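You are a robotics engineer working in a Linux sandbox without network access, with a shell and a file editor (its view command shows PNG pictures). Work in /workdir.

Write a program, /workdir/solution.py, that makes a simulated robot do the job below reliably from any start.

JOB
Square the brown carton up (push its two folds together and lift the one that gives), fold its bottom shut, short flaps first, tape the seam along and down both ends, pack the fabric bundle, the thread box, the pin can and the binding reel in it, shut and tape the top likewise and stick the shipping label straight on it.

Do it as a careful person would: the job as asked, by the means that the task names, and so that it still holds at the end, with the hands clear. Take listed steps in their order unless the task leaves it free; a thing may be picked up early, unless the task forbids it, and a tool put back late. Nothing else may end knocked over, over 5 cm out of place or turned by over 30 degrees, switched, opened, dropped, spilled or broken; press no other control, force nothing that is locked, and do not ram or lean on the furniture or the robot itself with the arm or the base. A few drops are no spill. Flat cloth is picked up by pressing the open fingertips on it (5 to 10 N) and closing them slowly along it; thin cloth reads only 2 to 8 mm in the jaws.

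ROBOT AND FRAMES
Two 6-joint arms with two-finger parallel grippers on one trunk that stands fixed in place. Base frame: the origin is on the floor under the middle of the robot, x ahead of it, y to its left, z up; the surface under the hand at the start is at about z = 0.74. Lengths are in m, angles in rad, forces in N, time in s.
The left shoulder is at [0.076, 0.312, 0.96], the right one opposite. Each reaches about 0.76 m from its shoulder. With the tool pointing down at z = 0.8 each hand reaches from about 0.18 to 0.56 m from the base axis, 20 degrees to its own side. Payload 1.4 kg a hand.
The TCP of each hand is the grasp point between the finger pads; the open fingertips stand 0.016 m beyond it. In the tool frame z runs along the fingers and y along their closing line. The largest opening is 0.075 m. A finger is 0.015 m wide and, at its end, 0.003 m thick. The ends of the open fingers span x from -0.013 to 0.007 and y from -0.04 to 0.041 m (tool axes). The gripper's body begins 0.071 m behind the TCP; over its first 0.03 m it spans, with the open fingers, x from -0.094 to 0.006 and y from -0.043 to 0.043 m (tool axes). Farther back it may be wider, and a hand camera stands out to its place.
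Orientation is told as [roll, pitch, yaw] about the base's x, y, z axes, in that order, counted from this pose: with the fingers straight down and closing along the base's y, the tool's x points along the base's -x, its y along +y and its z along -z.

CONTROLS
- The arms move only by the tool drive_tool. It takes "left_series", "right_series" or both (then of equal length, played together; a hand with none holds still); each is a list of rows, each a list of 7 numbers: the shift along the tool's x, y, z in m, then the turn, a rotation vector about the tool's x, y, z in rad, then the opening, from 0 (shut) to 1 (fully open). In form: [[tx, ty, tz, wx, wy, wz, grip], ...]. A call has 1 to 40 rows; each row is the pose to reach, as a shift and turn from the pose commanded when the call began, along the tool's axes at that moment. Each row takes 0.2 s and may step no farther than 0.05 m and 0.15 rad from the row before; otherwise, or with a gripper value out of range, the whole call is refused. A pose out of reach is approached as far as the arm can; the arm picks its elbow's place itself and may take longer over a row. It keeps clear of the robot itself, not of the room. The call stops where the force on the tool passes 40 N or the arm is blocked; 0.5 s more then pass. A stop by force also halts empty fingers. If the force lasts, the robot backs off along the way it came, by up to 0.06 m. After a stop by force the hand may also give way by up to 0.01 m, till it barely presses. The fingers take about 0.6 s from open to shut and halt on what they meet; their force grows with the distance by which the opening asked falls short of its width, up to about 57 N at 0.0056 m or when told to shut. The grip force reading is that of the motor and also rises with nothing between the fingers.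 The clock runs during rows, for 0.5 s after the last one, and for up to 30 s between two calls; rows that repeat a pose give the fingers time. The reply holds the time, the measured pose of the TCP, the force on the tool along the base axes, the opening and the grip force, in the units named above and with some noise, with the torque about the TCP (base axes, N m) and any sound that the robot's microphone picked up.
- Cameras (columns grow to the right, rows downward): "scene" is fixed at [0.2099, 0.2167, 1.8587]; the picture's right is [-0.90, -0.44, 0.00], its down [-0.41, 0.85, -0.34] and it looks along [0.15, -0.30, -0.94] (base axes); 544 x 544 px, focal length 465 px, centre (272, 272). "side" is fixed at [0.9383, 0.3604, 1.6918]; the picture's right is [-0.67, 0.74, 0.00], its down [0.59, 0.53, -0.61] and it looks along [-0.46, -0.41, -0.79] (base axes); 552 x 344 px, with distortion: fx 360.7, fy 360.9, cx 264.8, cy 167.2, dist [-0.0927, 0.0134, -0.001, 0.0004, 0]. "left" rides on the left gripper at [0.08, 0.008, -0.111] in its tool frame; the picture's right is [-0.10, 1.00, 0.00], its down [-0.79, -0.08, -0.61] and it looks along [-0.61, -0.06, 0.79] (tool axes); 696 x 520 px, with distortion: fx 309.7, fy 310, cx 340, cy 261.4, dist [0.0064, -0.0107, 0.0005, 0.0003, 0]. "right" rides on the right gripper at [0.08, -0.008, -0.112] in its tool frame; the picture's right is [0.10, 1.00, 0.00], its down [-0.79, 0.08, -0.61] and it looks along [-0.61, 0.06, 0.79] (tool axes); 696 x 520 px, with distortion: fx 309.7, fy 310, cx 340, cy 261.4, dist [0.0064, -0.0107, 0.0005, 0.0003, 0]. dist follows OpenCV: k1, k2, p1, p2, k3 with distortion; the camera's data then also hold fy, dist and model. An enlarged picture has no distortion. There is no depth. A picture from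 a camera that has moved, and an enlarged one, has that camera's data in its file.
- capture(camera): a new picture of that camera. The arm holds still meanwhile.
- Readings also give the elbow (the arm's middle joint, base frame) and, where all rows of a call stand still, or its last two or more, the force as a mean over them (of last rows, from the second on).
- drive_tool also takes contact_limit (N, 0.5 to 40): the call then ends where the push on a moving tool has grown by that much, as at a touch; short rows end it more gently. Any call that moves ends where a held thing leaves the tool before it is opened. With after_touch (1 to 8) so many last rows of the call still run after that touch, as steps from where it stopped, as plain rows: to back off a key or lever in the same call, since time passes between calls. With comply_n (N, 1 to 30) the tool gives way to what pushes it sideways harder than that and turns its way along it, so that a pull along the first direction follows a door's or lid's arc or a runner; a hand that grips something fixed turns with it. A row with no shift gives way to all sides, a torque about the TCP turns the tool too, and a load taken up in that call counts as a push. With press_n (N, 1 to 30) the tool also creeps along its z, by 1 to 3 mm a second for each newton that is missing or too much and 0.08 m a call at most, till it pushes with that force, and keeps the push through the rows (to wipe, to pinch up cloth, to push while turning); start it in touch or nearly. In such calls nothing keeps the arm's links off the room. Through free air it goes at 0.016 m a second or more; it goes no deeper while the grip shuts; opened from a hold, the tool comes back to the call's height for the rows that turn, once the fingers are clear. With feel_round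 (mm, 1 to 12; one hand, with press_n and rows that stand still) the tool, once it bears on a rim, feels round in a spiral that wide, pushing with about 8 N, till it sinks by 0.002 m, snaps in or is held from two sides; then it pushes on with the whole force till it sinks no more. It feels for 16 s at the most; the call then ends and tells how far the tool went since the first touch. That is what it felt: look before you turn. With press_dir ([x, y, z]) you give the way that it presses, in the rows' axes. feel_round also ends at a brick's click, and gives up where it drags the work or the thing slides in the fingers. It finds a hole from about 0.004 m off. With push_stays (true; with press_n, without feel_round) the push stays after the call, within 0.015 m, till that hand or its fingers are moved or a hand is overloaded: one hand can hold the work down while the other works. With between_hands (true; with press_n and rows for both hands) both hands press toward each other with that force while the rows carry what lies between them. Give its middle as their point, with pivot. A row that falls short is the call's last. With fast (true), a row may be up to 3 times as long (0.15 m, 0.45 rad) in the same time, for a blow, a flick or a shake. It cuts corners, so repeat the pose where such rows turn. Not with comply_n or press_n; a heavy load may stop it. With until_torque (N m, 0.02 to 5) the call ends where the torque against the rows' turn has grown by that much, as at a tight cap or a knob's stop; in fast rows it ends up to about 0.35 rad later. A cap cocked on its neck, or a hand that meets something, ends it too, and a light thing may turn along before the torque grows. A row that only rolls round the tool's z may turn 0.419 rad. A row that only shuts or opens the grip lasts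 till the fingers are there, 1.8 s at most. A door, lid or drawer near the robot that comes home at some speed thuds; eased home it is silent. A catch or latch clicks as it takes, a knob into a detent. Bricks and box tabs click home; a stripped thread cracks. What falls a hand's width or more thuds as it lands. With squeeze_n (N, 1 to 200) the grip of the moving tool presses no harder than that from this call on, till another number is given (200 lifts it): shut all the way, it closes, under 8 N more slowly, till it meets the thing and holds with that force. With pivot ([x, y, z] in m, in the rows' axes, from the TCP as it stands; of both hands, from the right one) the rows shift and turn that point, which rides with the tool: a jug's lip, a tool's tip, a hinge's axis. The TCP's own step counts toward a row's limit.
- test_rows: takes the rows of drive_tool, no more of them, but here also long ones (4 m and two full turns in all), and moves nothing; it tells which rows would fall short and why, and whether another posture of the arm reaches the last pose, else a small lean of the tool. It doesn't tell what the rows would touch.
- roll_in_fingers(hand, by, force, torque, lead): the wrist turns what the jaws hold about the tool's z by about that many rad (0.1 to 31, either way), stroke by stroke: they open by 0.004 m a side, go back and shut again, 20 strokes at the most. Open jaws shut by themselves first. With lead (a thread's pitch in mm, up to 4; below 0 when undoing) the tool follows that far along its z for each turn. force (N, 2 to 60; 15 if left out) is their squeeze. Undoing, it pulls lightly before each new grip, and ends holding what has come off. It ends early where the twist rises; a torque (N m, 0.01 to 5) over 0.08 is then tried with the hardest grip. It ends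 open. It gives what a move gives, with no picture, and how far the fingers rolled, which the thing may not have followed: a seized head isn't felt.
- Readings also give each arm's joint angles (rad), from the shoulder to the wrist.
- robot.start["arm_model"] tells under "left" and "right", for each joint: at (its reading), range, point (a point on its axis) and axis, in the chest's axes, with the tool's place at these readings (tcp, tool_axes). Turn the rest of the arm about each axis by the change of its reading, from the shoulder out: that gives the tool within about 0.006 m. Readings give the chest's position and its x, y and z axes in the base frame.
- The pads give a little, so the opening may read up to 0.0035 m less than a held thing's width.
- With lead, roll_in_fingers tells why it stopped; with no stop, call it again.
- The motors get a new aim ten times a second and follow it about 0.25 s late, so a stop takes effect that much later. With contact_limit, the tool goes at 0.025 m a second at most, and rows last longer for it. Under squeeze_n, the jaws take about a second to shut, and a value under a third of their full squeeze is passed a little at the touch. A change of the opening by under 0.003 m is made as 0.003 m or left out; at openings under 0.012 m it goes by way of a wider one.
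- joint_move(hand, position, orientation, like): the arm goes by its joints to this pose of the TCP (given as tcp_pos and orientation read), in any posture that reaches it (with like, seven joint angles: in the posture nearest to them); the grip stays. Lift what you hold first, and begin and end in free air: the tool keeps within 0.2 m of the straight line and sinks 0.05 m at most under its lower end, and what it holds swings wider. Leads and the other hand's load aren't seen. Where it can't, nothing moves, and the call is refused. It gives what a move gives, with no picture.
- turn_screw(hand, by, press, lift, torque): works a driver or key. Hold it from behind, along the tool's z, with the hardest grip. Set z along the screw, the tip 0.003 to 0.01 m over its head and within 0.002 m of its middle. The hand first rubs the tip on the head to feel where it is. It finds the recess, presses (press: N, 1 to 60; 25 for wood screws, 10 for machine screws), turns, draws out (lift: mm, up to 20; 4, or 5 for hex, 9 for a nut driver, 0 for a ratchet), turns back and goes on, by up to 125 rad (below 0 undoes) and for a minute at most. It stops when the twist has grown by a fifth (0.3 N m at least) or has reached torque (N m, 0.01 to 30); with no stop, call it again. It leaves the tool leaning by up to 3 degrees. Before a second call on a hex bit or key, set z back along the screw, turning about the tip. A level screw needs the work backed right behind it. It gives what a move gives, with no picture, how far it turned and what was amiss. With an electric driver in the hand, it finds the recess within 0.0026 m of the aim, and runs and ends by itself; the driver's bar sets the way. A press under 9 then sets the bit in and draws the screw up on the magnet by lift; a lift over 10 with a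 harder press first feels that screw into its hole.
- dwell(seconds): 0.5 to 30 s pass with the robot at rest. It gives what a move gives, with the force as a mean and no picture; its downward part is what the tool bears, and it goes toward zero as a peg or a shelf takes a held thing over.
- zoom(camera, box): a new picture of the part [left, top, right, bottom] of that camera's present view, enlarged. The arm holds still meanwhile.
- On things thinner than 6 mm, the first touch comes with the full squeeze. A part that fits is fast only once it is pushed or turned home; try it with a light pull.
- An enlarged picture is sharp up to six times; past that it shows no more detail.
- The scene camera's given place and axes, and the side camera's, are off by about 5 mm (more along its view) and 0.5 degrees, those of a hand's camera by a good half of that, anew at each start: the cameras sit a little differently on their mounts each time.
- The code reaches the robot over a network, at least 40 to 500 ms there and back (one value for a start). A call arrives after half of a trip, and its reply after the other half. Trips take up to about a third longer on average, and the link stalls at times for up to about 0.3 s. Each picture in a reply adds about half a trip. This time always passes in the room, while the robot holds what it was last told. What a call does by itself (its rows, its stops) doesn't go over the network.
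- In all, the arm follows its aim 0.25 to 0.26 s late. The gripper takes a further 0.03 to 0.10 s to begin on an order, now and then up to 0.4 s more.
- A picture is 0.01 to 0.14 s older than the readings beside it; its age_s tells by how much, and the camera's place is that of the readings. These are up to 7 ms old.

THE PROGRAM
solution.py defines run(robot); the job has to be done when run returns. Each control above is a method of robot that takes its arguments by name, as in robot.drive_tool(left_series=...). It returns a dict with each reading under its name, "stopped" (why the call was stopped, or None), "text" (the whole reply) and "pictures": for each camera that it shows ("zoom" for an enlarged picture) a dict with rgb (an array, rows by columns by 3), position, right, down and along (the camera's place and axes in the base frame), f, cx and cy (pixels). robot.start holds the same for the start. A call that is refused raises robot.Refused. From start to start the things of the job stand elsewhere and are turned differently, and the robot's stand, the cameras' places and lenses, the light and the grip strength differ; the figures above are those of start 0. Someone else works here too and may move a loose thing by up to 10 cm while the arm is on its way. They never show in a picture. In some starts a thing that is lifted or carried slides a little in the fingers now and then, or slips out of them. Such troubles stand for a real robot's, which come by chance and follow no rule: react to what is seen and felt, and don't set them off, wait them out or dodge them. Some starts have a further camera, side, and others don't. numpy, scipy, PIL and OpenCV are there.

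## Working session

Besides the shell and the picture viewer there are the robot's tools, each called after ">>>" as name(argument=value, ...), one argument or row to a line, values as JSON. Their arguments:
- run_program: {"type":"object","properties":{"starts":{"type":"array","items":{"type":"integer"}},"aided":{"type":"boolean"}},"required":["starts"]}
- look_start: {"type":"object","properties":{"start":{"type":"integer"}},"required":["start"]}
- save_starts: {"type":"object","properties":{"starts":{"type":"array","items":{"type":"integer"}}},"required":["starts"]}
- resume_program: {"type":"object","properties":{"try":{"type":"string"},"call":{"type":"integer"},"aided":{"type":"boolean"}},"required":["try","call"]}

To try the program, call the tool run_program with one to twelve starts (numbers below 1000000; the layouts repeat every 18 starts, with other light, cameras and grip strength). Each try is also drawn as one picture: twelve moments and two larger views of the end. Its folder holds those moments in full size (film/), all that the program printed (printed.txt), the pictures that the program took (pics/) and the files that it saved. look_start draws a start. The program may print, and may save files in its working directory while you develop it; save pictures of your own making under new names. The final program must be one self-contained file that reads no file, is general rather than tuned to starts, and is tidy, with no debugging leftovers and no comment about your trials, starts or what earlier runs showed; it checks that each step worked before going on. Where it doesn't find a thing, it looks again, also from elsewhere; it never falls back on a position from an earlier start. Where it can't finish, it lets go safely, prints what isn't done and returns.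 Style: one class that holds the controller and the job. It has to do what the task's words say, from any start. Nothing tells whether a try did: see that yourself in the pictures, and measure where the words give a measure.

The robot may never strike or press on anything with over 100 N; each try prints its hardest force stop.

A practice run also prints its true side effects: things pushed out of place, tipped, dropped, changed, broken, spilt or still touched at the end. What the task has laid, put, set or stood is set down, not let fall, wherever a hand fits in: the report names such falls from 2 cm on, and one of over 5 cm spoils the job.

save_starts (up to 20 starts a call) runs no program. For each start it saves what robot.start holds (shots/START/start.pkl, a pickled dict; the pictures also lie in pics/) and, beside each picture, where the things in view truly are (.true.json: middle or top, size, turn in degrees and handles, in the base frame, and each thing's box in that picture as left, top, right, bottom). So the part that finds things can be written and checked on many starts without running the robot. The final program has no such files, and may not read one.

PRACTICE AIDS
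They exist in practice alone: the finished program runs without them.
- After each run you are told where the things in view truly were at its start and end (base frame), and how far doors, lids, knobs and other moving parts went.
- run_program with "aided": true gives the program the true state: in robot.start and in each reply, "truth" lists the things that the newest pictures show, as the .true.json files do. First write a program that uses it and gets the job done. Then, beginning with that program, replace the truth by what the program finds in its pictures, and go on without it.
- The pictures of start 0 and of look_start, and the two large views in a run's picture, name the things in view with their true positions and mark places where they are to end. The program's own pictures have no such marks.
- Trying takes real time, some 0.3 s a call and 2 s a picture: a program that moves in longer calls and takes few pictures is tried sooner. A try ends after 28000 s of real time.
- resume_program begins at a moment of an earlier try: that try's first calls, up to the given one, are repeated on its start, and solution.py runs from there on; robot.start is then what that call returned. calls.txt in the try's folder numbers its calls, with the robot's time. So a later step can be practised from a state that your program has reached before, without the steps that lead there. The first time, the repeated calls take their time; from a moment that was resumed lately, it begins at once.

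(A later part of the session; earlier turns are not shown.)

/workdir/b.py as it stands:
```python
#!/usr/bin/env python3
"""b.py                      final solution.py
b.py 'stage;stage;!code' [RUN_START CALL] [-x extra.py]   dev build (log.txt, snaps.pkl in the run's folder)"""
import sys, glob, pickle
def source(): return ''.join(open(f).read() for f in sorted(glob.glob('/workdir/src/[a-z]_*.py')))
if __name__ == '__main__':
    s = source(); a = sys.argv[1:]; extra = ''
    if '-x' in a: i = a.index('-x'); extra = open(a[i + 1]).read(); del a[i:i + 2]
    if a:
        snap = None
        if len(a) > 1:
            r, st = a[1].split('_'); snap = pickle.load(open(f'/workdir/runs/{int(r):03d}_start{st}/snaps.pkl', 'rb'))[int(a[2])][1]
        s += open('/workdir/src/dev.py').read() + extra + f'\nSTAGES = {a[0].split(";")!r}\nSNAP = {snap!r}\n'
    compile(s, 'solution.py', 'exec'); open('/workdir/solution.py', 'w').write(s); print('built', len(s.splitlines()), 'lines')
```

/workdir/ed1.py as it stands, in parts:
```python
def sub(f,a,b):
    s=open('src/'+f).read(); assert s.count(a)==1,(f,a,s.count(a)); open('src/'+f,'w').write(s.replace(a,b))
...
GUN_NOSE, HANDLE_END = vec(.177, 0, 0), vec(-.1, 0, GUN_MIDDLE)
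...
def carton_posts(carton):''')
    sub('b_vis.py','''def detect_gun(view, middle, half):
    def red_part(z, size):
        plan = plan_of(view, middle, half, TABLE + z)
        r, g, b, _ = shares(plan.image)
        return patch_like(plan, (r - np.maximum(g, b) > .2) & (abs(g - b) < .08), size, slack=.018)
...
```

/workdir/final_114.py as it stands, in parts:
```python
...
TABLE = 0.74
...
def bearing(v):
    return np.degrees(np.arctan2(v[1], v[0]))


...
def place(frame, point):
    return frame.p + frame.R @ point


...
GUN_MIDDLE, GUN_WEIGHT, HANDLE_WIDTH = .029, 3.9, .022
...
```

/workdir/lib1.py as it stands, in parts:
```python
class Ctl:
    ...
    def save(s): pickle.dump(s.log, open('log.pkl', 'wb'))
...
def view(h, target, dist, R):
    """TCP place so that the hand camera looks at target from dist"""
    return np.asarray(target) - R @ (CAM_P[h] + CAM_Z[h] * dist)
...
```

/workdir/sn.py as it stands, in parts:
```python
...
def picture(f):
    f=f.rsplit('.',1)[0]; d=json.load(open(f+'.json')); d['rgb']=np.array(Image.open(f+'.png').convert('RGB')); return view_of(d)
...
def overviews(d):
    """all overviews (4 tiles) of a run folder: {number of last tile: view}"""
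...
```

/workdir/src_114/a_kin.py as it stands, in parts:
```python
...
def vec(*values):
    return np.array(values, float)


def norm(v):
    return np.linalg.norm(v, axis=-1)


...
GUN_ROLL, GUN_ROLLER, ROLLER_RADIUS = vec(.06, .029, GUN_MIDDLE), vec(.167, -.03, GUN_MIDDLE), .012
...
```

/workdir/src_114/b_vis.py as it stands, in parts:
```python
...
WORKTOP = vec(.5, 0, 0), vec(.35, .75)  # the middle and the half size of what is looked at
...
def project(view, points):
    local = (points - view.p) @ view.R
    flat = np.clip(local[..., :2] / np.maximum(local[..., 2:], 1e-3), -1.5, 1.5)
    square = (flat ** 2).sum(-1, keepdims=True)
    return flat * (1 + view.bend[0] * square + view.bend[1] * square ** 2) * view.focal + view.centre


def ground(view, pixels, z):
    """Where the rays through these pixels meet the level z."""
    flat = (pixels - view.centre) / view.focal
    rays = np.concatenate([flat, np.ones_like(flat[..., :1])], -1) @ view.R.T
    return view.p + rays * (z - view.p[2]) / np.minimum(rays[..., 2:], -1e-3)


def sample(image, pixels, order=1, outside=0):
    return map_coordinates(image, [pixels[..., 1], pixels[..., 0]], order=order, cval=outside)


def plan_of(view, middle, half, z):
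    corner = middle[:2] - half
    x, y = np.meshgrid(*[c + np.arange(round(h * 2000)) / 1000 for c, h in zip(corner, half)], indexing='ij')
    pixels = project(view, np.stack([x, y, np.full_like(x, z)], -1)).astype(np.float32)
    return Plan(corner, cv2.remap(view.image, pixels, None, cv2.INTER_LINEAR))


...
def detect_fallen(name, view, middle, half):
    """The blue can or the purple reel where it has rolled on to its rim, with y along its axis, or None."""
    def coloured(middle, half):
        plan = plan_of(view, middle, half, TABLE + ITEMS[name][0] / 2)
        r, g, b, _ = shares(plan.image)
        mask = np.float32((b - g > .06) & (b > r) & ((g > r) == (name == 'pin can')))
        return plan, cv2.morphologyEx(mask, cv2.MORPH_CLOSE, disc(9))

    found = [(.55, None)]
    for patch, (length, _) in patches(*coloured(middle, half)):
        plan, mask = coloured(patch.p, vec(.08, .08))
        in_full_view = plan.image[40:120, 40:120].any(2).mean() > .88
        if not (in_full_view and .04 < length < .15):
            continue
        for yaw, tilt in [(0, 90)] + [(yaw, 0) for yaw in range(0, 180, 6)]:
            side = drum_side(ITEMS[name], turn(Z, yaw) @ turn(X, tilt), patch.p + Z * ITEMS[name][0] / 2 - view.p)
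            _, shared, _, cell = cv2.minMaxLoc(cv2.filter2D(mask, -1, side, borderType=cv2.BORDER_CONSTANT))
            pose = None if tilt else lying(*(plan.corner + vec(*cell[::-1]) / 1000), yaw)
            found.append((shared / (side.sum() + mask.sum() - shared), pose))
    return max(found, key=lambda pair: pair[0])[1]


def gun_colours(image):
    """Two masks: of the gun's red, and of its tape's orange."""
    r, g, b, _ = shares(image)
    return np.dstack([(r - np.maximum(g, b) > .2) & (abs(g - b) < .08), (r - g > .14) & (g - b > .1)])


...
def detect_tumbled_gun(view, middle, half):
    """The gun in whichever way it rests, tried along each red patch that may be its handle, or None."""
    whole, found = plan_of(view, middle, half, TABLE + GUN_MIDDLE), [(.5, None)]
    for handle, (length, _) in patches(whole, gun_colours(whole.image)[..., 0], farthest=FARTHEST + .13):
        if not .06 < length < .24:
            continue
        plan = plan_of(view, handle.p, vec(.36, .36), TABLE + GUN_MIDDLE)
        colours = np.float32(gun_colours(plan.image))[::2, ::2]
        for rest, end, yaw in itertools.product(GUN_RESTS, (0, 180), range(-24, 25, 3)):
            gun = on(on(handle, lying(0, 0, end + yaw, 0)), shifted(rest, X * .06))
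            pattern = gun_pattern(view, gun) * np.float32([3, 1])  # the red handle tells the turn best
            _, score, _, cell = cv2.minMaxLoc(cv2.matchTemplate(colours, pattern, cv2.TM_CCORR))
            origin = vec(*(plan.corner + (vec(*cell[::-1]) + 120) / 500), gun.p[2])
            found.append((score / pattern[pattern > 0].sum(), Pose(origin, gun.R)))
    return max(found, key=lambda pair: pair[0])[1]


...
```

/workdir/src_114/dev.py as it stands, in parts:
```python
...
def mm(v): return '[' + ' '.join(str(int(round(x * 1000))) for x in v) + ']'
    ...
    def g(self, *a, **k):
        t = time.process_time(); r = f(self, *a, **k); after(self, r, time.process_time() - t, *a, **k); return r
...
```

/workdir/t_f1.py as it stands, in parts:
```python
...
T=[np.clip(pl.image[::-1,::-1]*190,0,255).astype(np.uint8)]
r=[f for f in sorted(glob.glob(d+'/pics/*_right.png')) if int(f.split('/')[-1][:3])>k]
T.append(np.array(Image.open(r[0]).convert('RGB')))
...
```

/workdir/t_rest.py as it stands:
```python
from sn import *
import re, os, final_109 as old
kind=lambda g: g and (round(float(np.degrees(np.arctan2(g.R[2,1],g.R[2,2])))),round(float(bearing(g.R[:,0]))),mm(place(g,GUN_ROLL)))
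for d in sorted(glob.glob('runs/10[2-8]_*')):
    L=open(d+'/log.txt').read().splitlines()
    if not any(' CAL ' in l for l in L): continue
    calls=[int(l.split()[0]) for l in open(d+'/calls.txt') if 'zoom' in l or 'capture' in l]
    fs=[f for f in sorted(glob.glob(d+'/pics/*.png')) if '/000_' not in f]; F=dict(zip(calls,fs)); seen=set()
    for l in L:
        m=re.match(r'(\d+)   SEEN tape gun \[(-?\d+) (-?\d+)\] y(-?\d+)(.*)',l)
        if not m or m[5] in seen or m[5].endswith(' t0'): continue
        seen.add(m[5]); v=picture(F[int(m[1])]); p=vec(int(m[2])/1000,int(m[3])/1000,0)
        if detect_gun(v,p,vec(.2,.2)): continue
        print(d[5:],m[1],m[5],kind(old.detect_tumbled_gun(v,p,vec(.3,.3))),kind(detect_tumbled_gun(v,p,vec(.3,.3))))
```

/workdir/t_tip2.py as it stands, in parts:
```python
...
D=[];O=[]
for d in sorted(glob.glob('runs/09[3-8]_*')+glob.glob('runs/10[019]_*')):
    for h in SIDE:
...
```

View /workdir/v/m.png

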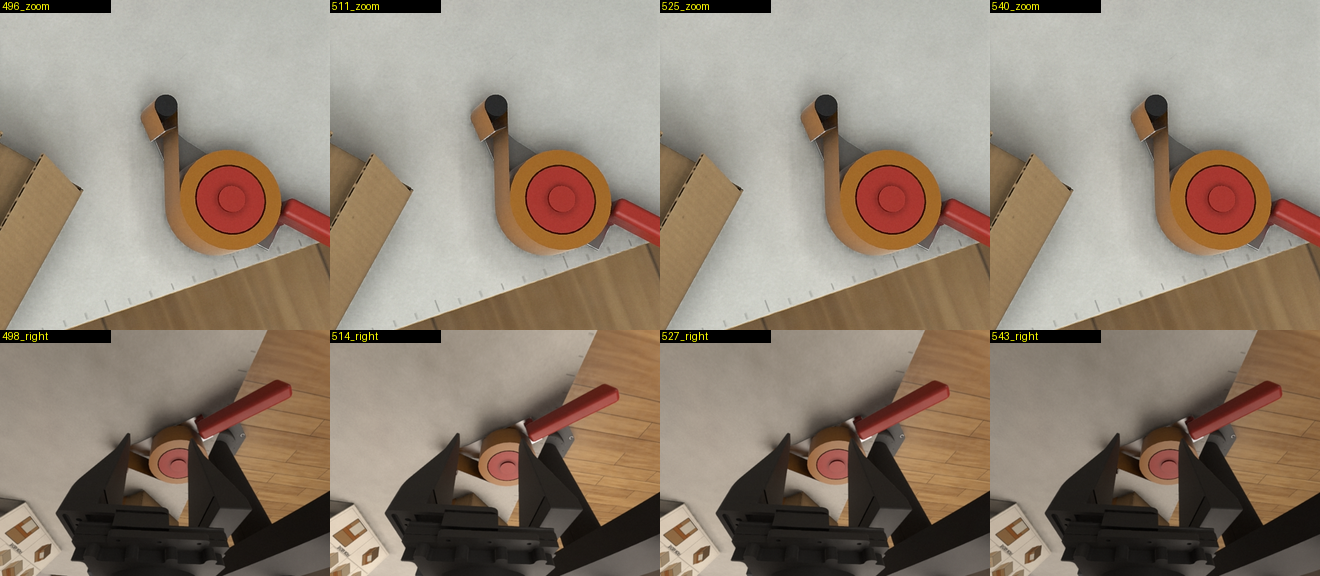

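```bash
cd /workdir && export OMP_NUM_THREADS=1 && python3 - <<'E'
from ed1 import sub
sub('b_vis.py','''    whole, found = plan_of(view, middle, half, TABLE + GUN_MIDDLE), [(.5, None)]
    for handle''','''    whole, found = plan_of(view, middle, half, TABLE + GUN_MIDDLE), [(.5, None)]
    red = np.float32(gun_colours(view.image)[..., 0])
    for handle''')
sub('b_vis.py','''    return max(found, key=lambda pair: pair[0])[1]


def detect_gun''','''    gun = max(found, key=lambda pair: pair[0])[1]
    handle_shows = gun and all(sample(red, project(view, place(gun, HANDLE_END + X * x))[None]) for x in (-.015, .03))
    return gun if handle_shows else None


def detect_gun''')
E
grep -n "^def detect_gun" -A50 src/b_vis.py; grep -n "^def patches" -A32 src/b_vis.py; cat > t_313.py <<'E'
from sn import *
import final_114 as old
kind=lambda g: g and (round(float(np.degrees(np.arctan2(g.R[2,1],g.R[2,2])))),round(float(bearing(g.R[:,0]))),mm(g.p))
d='runs/114_start313'
for k,f in overviews(d).items():
    v=f(); print(k,kind(detect_gun(v,*WORKTOP)),kind(old.detect_tumbled_gun(v,*WORKTOP)),kind(detect_tumbled_gun(v,*WORKTOP)))
O=overviews('runs/109_start309'); print(kind(detect_tumbled_gun(O[max(O)](),*WORKTOP)))
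E
python3 t_313.py; python3 t_rest.py | grep -v "None None"
```

```text
222:def detect_gun(view, middle, half):
223-    """The gun where it lies on its plate, or None."""
224-    def red_part(z, size):
225-        plan = plan_of(view, middle, half, TABLE + z)
226-        return patch_like(plan, gun_colours(plan.image)[..., 0], size, slack=.018)
227-
228-    hub, handle = red_part(.055, vec(.073, .073)), red_part(GUN_MIDDLE, vec(.13, .03))
229-    if hub is None or handle is None:
230-        return None
231-    along = handle.R[:, 0] * np.sign((hub.p - handle.p) @ handle.R[:, 0])
232-    origin = handle.p + along * ((hub.p - handle.p) @ along - GUN_ROLL[0])
233-    gun = lying(*origin[:2], bearing(along))
234-    return gun if norm((on(inverse(gun), hub).p - GUN_ROLL)[:2]) < .012 else None
235-
236-
237-def detect_label(view, middle, half):
238-    """The label, bright with the dark feeder on three sides; x points away from its free end."""
239-    plan = plan_of(view, middle, half, TABLE + LABEL_HEIGHT)
240-    light = plan.image.mean(2)[::3, ::3]
241-    dark = ((light < .6) & (light > .02)).astype(np.float32)
242-    grid = np.dstack([*np.mgrid[-30:31, -30:31] * .003, np.zeros((61, 61))])
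243-    found = []
244-    for yaw in range(-90, 91, 6):
245-        x, y, _ = np.moveaxis(grid @ turn(Z, yaw), 2, 0)
246-        paper = (abs(x) < .057) & (abs(y) < .038)
247-        feeder = (x > -.025) & (x < .075) & (abs(y) < .056) & ~paper
248-        score = cv2.filter2D(dark, -1, feeder / feeder.sum() - paper / paper.sum())
249-        found.append((score.max(), *np.unravel_index(score.argmax(), score.shape), yaw))
250-    score, *cell, yaw = max(found)
251-    if score < .55:
252-        return None
253-    label = fit_label(view, lying(*(plan.corner + vec(*cell) * .003), yaw, TABLE + LABEL_HEIGHT))
254-    return label and shifted(label, -Z * LABEL_HEIGHT)
255-
256-
257-def detect(name, view, middle, half):
258-    """A thing's pose within a rectangle of the table, or None."""
259-    if name == GUN:
260-        return detect_gun(view, middle, half) or detect_tumbled_gun(view, middle, half + .1)
261-    return detect_label(view, middle, half) if name == LABEL else detect_item(name, view, middle, half)
262-
263-
264-def silhouette(view, blocks, shrink=1):
265-    mask = np.zeros([n // shrink for n in view.image.shape[:2]], np.uint8)
266-    for corners in (project(view, CORNERS @ blocks) + .5) / shrink - .5:
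267-        cv2.fillConvexPoly(mask, cv2.convexHull(np.int32(corners * 16)), 1, shift=4)
268-    return mask
269-
270-
271-def edge_points(blocks):
272-    return (EDGE_POINTS @ blocks).reshape(-1, 3)
95:def patches(plan, mask, bridge=3, farthest=FARTHEST):
96-    """The pose, with x along the longer side, and the size of the rectangle round each patch in full view."""
97-    mask = cv2.morphologyEx(mask.astype(np.uint8), cv2.MORPH_OPEN, np.ones((2, 2)))
98-    count, labels, stats, _ = cv2.connectedComponentsWithStats(cv2.dilate(mask, disc(bridge)))
99-    cut_off = set(labels[(mask > 0) & ~pictured(plan.image)])
100-    for i in range(1, count):
101-        if stats[i, cv2.CC_STAT_AREA] > 300 and i not in cut_off:
102-            points = np.argwhere((labels == i) & (mask > 0)).astype(np.float32) - .5
103-            middle, size, angle = cv2.minAreaRect(points)
104-            pose = lying(*(plan.corner + vec(*middle) / 1000), angle + 90 * (size[1] > size[0]))
105-            if pose.p[0] < farthest:
106-                yield pose, vec(max(size), min(size)) / 1000
107-
108-
109-def patch_like(plan, mask, size, bridge=3, slack=.022):
110-    """The pose of the patch that has about this size, or None."""
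111-    misfits = [(abs(found - size[:2] - .003).max(), pose) for pose, found in patches(plan, mask, bridge)]
112-    misfit, pose = min(misfits, key=lambda pair: pair[0], default=(1, None))
113-    return pose if misfit < slack else None
114-
115-
116-def bright_disc(plan, radius):
117-    """The pose of a printed disc that is brighter than what lies all round it, or None."""
118-    light = cv2.GaussianBlur(plan.image[..., 1], (0, 0), 1)
119-    score = np.zeros_like(light)
120-    for angle in range(0, 360, 10):
121-        inner, outer = (np.roll(light, (-round(r * cos(angle)), -round(r * sin(angle))), (0, 1))
122-                        for r in (radius * 1000 - 2.5, radius * 1000 + 2.5))
123-        score += np.clip((inner - outer) / .06, -1, 1) / 36
124-    score *= cv2.blur(cv2.morphologyEx(light, cv2.MORPH_BLACKHAT, disc(9)), (21, 21)) > .02
125-    score *= cv2.blur(plan.image.min(2), (31, 31)) > .75
126-    border = round(radius * 1000)
127-    score = cv2.GaussianBlur(score, (0, 0), 1)[border:-border, border:-border]
8 (0, 22, '[647 -88 740]') (0, 21, '[646 -92 740]') (0, 21, '[646 -92 740]')
50 (0, 22, '[647 -88 740]') (0, 21, '[646 -92 740]') (0, 21, '[646 -92 740]')
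56 (0, 22, '[647 -88 740]') (0, 21, '[646 -92 740]') (0, 21, '[646 -92 740]')
66 (0, 22, '[647 -88 740]') (0, 21, '[646 -92 740]') (0, 21, '[646 -92 740]')
119 None (0, 51, '[590 -419 740]') None
154 None (0, 51, '[590 -419 740]') None
168 None (0, 114, '[659 -401 740]') None
182 None (0, 51, '[590 -419 740]') None
193 None (0, 114, '[659 -401 740]') None
215 None (0, 51, '[590 -419 740]') None
232 None (0, 51, '[590 -419 740]') None
242 None (0, 114, '[659 -401 740]') None
315 None (0, 159, '[683 -344 740]') None
341 None (0, 114, '[665 -393 740]') None
356 None (0, 114, '[665 -393 740]') None
373 None (0, 114, '[665 -393 740]') None
396 None (0, 114, '[665 -393 740]') None
413 None (0, 114, '[665 -393 740]') None
430 None (0, 114, '[665 -393 740]') None
440 None (0, 114, '[665 -393 740]') None
461 None (0, 114, '[665 -393 740]') None
477 None (0, 114, '[665 -393 740]') None
486 None (0, 114, '[665 -393 740]') None
508 None None None
524 None None None
537 None None None
(120, 80, '[648 -392 780]')
106_start265 370  true [600 47 789] y-122.0 t90 (-90, -124, '[574 27 793]') (-90, -124, '[574 27 793]')
106_start266 258  true [672 -347 767] y-19.0 t176 (180, -20, '[716 -378 769]') (180, -20, '[716 -378 769]')
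106_start266 323  true [594 -202 767] y-106.0 t176 (180, -104, '[588 -243 769]') (180, -104, '[588 -243 769]')
106_start266 329  true [557 -226 769] y-114.0 t179 (180, -113, '[547 -262 769]') (180, -113, '[547 -262 769]')
106_start266 335  true [525 -270 767] y-118.0 t176 (180, -117, '[514 -304 769]') (180, -117, '[514 -304 769]')
106_start266 401  true [585 -293 767] y-75.0 t176 (180, -74, '[597 -338 769]') (180, -74, '[597 -338 769]')
106_start266 407  true [562 -280 768] y-87.0 t174 (180, -86, '[569 -323 769]') (180, -86, '[569 -323 769]')
108_start216 260  true [527 -432 767] y-114.0 t176 (180, -112, '[495 -441 769]') (180, -112, '[495 -441 769]')
108_start266 284  true [703 -185 789] y-118.0 t90 (-90, -120, '[696 -227 793]') (-90, -120, '[696 -227 793]')
108_start268 230  true [476 -479 768] y-126.0 t174 (180, -126, '[447 -503 769]') (180, -126, '[447 -503 769]')
108_start268 289  true [478 -498 767] y-80.0 t176 (180, -81, '[472 -538 769]') (180, -81, '[472 -538 769]')
108_start269 231  true [510 -295 769] y173.0 t180 (180, 174, '[481 -279 769]') (180, 174, '[481 -279 769]')
108_start269 288  true [527 -256 767] y-90.0 t176 (180, -89, '[520 -289 769]') (180, -89, '[520 -289 769]')
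108_start274 212  true [700 -50 795] y-104.0 t90 (-90, -106, '[699 -66 793]') (-90, -106, '[699 -66 793]')
108_start274 220  true [702 -42 789] y-104.0 t90 (-90, -105, '[701 -68 793]') (-90, -105, '[701 -68 793]')
108_start274 302  true [392 -399 779] y26.0 t171 (180, 29, '[432 -388 769]') (180, 29, '[432 -388 769]')
```

```bash
cd /workdir && export OMP_NUM_THREADS=1 && cat > t_fp.py <<'E'
from sn import *
import collections
kind=lambda g: (round(float(np.degrees(np.arctan2(g.R[2,1],g.R[2,2])))),round(float(bearing(g.R[:,0]))/4)*4,round(g.p[0]*50)*2,round(g.p[1]*50)*2)
T=[]
for d in sorted(glob.glob('runs/10[019]_*')+glob.glob('runs/114_*')):
    O=overviews(d); ks=sorted(O); V=[(k,O[k]) for k in ks[:2]+ks[3::3]]+[(f[-13:-4],lambda f=f:picture(f)) for f in sorted(glob.glob(d+'/pics/*_right.png'))[10:]]
    seen=set()
    for k,f in V:
        v=f(); m,h=(WORKTOP if isinstance(k,int) else (ground(v,v.centre-vec(0,77),TABLE),vec(.28,.28)))
        if not isinstance(k,int) and (v.p[2]<.97 or norm(m-v.p)>.5): continue
        if detect_gun(v,m,h): continue
        g=detect_tumbled_gun(v,m,h+.1)
        if g and kind(g) not in seen:
            seen.add(kind(g)); pl=plan_of(v,g.p,vec(.2,.2),TABLE+GUN_MIDDLE); im=np.clip(pl.image*190,0,255).astype(np.uint8)
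            q=[np.int32((ground(v,project(v,place(g,p)),TABLE+GUN_MIDDLE)[:2]-pl.corner)[::-1]*1000) for p in (vec(-.125,0,.029),vec(0,0,.029),GUN_ROLL,GUN_ROLLER)]
            cv2.polylines(im,[np.array(q)],False,(0,255,0),3); im=cv2.resize(im[::-1,::-1],(160,160),interpolation=cv2.INTER_AREA); cv2.putText(im,f'{d[-3:]} {str(k)[:5]} {kind(g)[0]}',(3,14),0,.45,(0,0,255),1); T.append(im)
T+=[T[0]*0]*(-len(T)%8)
Image.fromarray(np.vstack([np.hstack(T[i:i+8]) for i in range(0,len(T),8)])).save('v/m.png'); print(len(T))
E
time timeout 570 python3 t_fp.py
```

```text
24
real	6m56.248s
user	6m37.741s
sys	0m14.161s
```

View /workdir/v/m.png

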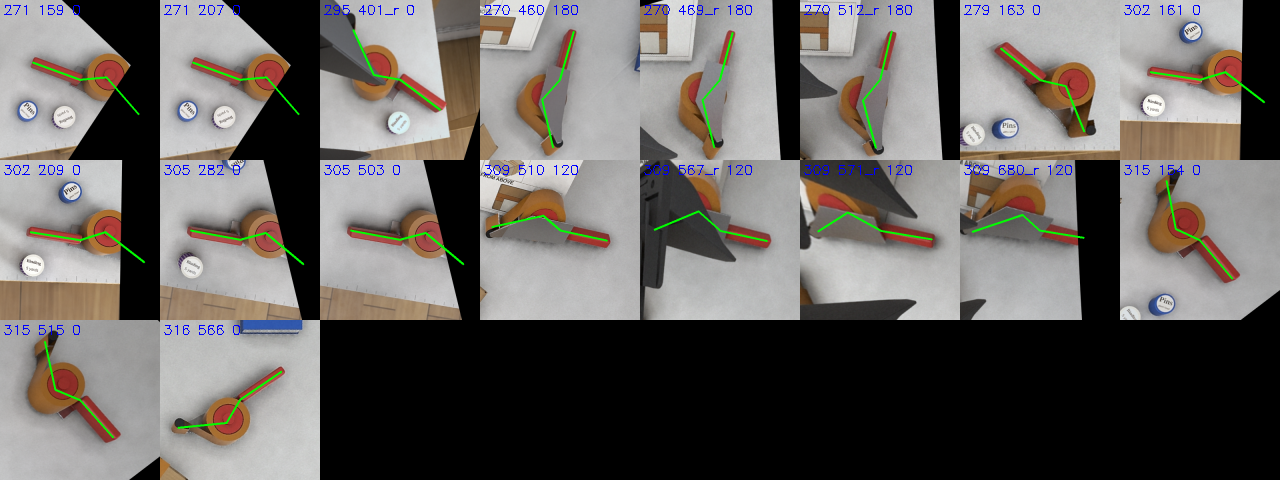

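```bash
cd /workdir && export OMP_NUM_THREADS=1 && python3 b.py && python3 lint.py; diff solution.py final_114.py; wc -l solution.py; ls | head -100
```

```text
built 2212 lines
no doc: ['__init__', 'read_joints', 'pose', 'opening', 'tcp', 'go', 'grip', 'zoom', 'hand_view', 'holds_card', 'hold_card', 'pinch_long_flap', 'release_long_flap', 'stand_on_bottom', 'label_spot', 'gun_is_home']
no doc: ['vec', 'norm', 'unit', 'sin', 'cos', 'bearing', 'rotation', 'rotation_vector', 'turn', 'place', 'inverse', 'shifted', 'between', 'base', 'forward', 'ball_gap', 'level_gap', 'upright', 'sheared', 'on_edge', 'carton_posts', 'table_colour', 'view_of', 'project', 'sample', 'plan_of', 'brownness', 'disc', 'detect_item', 'silhouette', 'edge_points', 'parked', 'backed', 'above', 'short_push', 'long_push', 'item_grasps', 'require', 'run']
583d582
<     red = np.float32(gun_colours(view.image)[..., 0])
595,597c594
<     gun = max(found, key=lambda pair: pair[0])[1]
<     handle_shows = gun and all(sample(red, project(view, place(gun, HANDLE_END + X * x))[None]) for x in (-.015, .03))
<     return gun if handle_shows else None
---
>     return max(found, key=lambda pair: pair[0])[1]
2212 solution.py
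b.py
cal.py
cal2.py
cal3.py
cam.py
dr.py
dry.py
e1.py
e10.py
e11.py
e12.py
e13.py
e14.py
e15.py
e16.py
e17.py
e18.py
e19.py
e2.py
e20.py
e21.py
e22.py
e23.py
e24.py
e25.py
e26.py
e27.py
e28.py
e29.py
e3.py
e30.py
e31.py
e4.py
e5.py
e6.py
e7.py
e8.py
e9.py
ed.py
ed1.py
ed2.py
final_087.py
final_088.py
final_093.py
final_094.py
final_096.py
final_098.py
final_100.py
final_109.py
final_114.py
fz.py
g1.py
g2.py
geo.py
kin.py
l.py
lg.py
lib0.py
lib1.py
lint.py
maps.py
mk.py
mont.py
p1.py
p2.py
p3.py
p4.py
p5.py
p6.py
p7.py
pic.py
pics
pl.py
runs
shots
sn.py
solution.py
src
src_084
src_088
src_096
src_100
src_109
src_114
start0
t.py
t2.py
t_309.py
t_309b.py
t_309c.py
t_313.py
t_cal.py
t_cal2.py
t_done.py
t_f1.py
t_fit.py
t_fp.py
t_g1.py
t_g2.py
```

```bash
cd /workdir && cat t_ver.py; cat t_gap.py; ls -d runs/* 2>/dev/null | tail -30
```

```text
from sn import *
import sys
T=[]
def tile(v,c,h,z,t,w):
    im=cv2.resize(np.clip(plan_of(v,vec(*c,0),vec(*h),z).image[::-1,::-1]*190,0,255).astype(np.uint8),(w,200),interpolation=cv2.INTER_AREA); cv2.putText(im,t,(3,14),0,.5,(255,0,0),1); return im
for d in sorted(sum([glob.glob('runs/'+a) for a in sys.argv[1:]],[])):
    o=overviews(d); ks=sorted(o); V={k:o[k]() for k in ks}; col={}; tape={}
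    for k in ks[6:]:
        r,g,b,l=shares(plan_of(V[k],vec(.46,-.05,0),vec(.09,.14),.78).image)
        pink=((b-g>.025)&(r-g>.08)).sum()
        col[k]=(pink>200)*(((b-g>.06)&(g>r)).sum()>120)*1, pink
        r,g,b,l=shares(plan_of(V[k],vec(.46,-.05,0),vec(.1,.1),.9).image); tape[k]=np.percentile(r-b,93)
    first=min(k for k in ks[6:] if col[k][1]>200)
    kb=max([k for k in ks[6:] if k<first],key=tape.get)
    top=max(c[1] for c in col.values() if c[0]) if any(c[0] for c in col.values()) else 0
    kp=max([k for k in col if col[k][0] and col[k][1]>.8*top] or [first])
    last=picture(sorted(glob.glob(d+'/pics/*_zoom.png'))[-1])
    a=detect(GUN,V[ks[1]],*WORKTOP); z=detect(GUN,last,*WORKTOP) or detect(GUN,V[ks[-1]],*WORKTOP)
    off=a and z and on(inverse(a),z)
    print(d[-3:],'gun off',off and f'{norm(off.p)*1000:.0f} mm {bearing(off.R[:,0]):.0f} deg',end='; ')
    film=np.array(Image.open(sorted(glob.glob(d+'/film/*.png'))[-1]).convert('RGB')); h,w=film.shape[:2]
    T.append(np.hstack([tile(V[kb],(.46,-.05),(.17,.17),.89,d[-3:],200),tile(V[kp],(.46,-.05),(.15,.15),.8,'',200),tile(V[ks[-1]],(.46,-.02),(.17,.17),.83,'',200),cv2.resize(film[:,(w-h)//2:(w+h)//2],(200,200),interpolation=cv2.INTER_AREA)]))
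T+=[T[0]*0]*(len(T)%2)
Image.fromarray(np.vstack([np.hstack(T[i:i+2]) for i in range(0,len(T),2)])).save('v/m.png')
from sn import *
import sys
for s in sys.argv[1:]:
    d=glob.glob('runs/1*_*'+s)[0]
    o=overviews(d); T=[]
    for k in sorted(o):
        pl=plan_of(o[k](),vec(.46,-.05,0),vec(.19,.19),.86)
        im=cv2.resize(np.clip(pl.image[::-1,::-1]*190,0,255).astype(np.uint8),(170,170),interpolation=cv2.INTER_AREA); cv2.putText(im,f'{s} {k}',(3,14),0,.5,(255,0,0),1); T.append(im)
    T+=[T[0]*0]*(-len(T)%10)
    Image.fromarray(np.vstack([np.hstack(T[i:i+10]) for i in range(0,len(T),10)])).save(f'v/all{s}.png')
    print(s,len(o))
runs/109_start300
runs/109_start301
runs/109_start302
runs/109_start303
runs/109_start304
runs/109_start305
runs/109_start306
runs/109_start307
runs/109_start308
runs/109_start309
runs/109_start310
runs/109_start311
runs/110_start310
runs/111_start308
runs/112_start308
runs/112_start309
runs/112_start310
runs/113_start309
runs/114_start312
runs/114_start313
runs/114_start314
runs/114_start315
runs/114_start316
runs/114_start317
runs/114_start318
runs/114_start319
runs/114_start320
runs/114_start321
runs/114_start322
runs/114_start323
```

```bash
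cd /workdir && export OMP_NUM_THREADS=1 && cp solution.py final_115.py && rm -rf src_115 && cp -r src src_115 && awk 'length>120' solution.py | wc -l && (time python3 t_ver.py '114_*') 2>&1 | tail -8; python3 t_gap.py 314 319
```

```text
0
312 gun off 6 mm -1 deg; 313 gun off None; 314 gun off 11 mm 2 deg; 315 gun off 4 mm 0 deg; 316 gun off 7 mm 0 deg; 317 gun off 2 mm 0 deg; 318 gun off 8 mm -0 deg; 319 gun off 6 mm 0 deg; 320 gun off 3 mm 2 deg; 321 gun off 4 mm 0 deg; 322 gun off 3 mm 0 deg; 323 gun off 5 mm -2 deg; 
real	0m35.432s
user	0m34.013s
sys	0m1.232s
314 28
319 27
```

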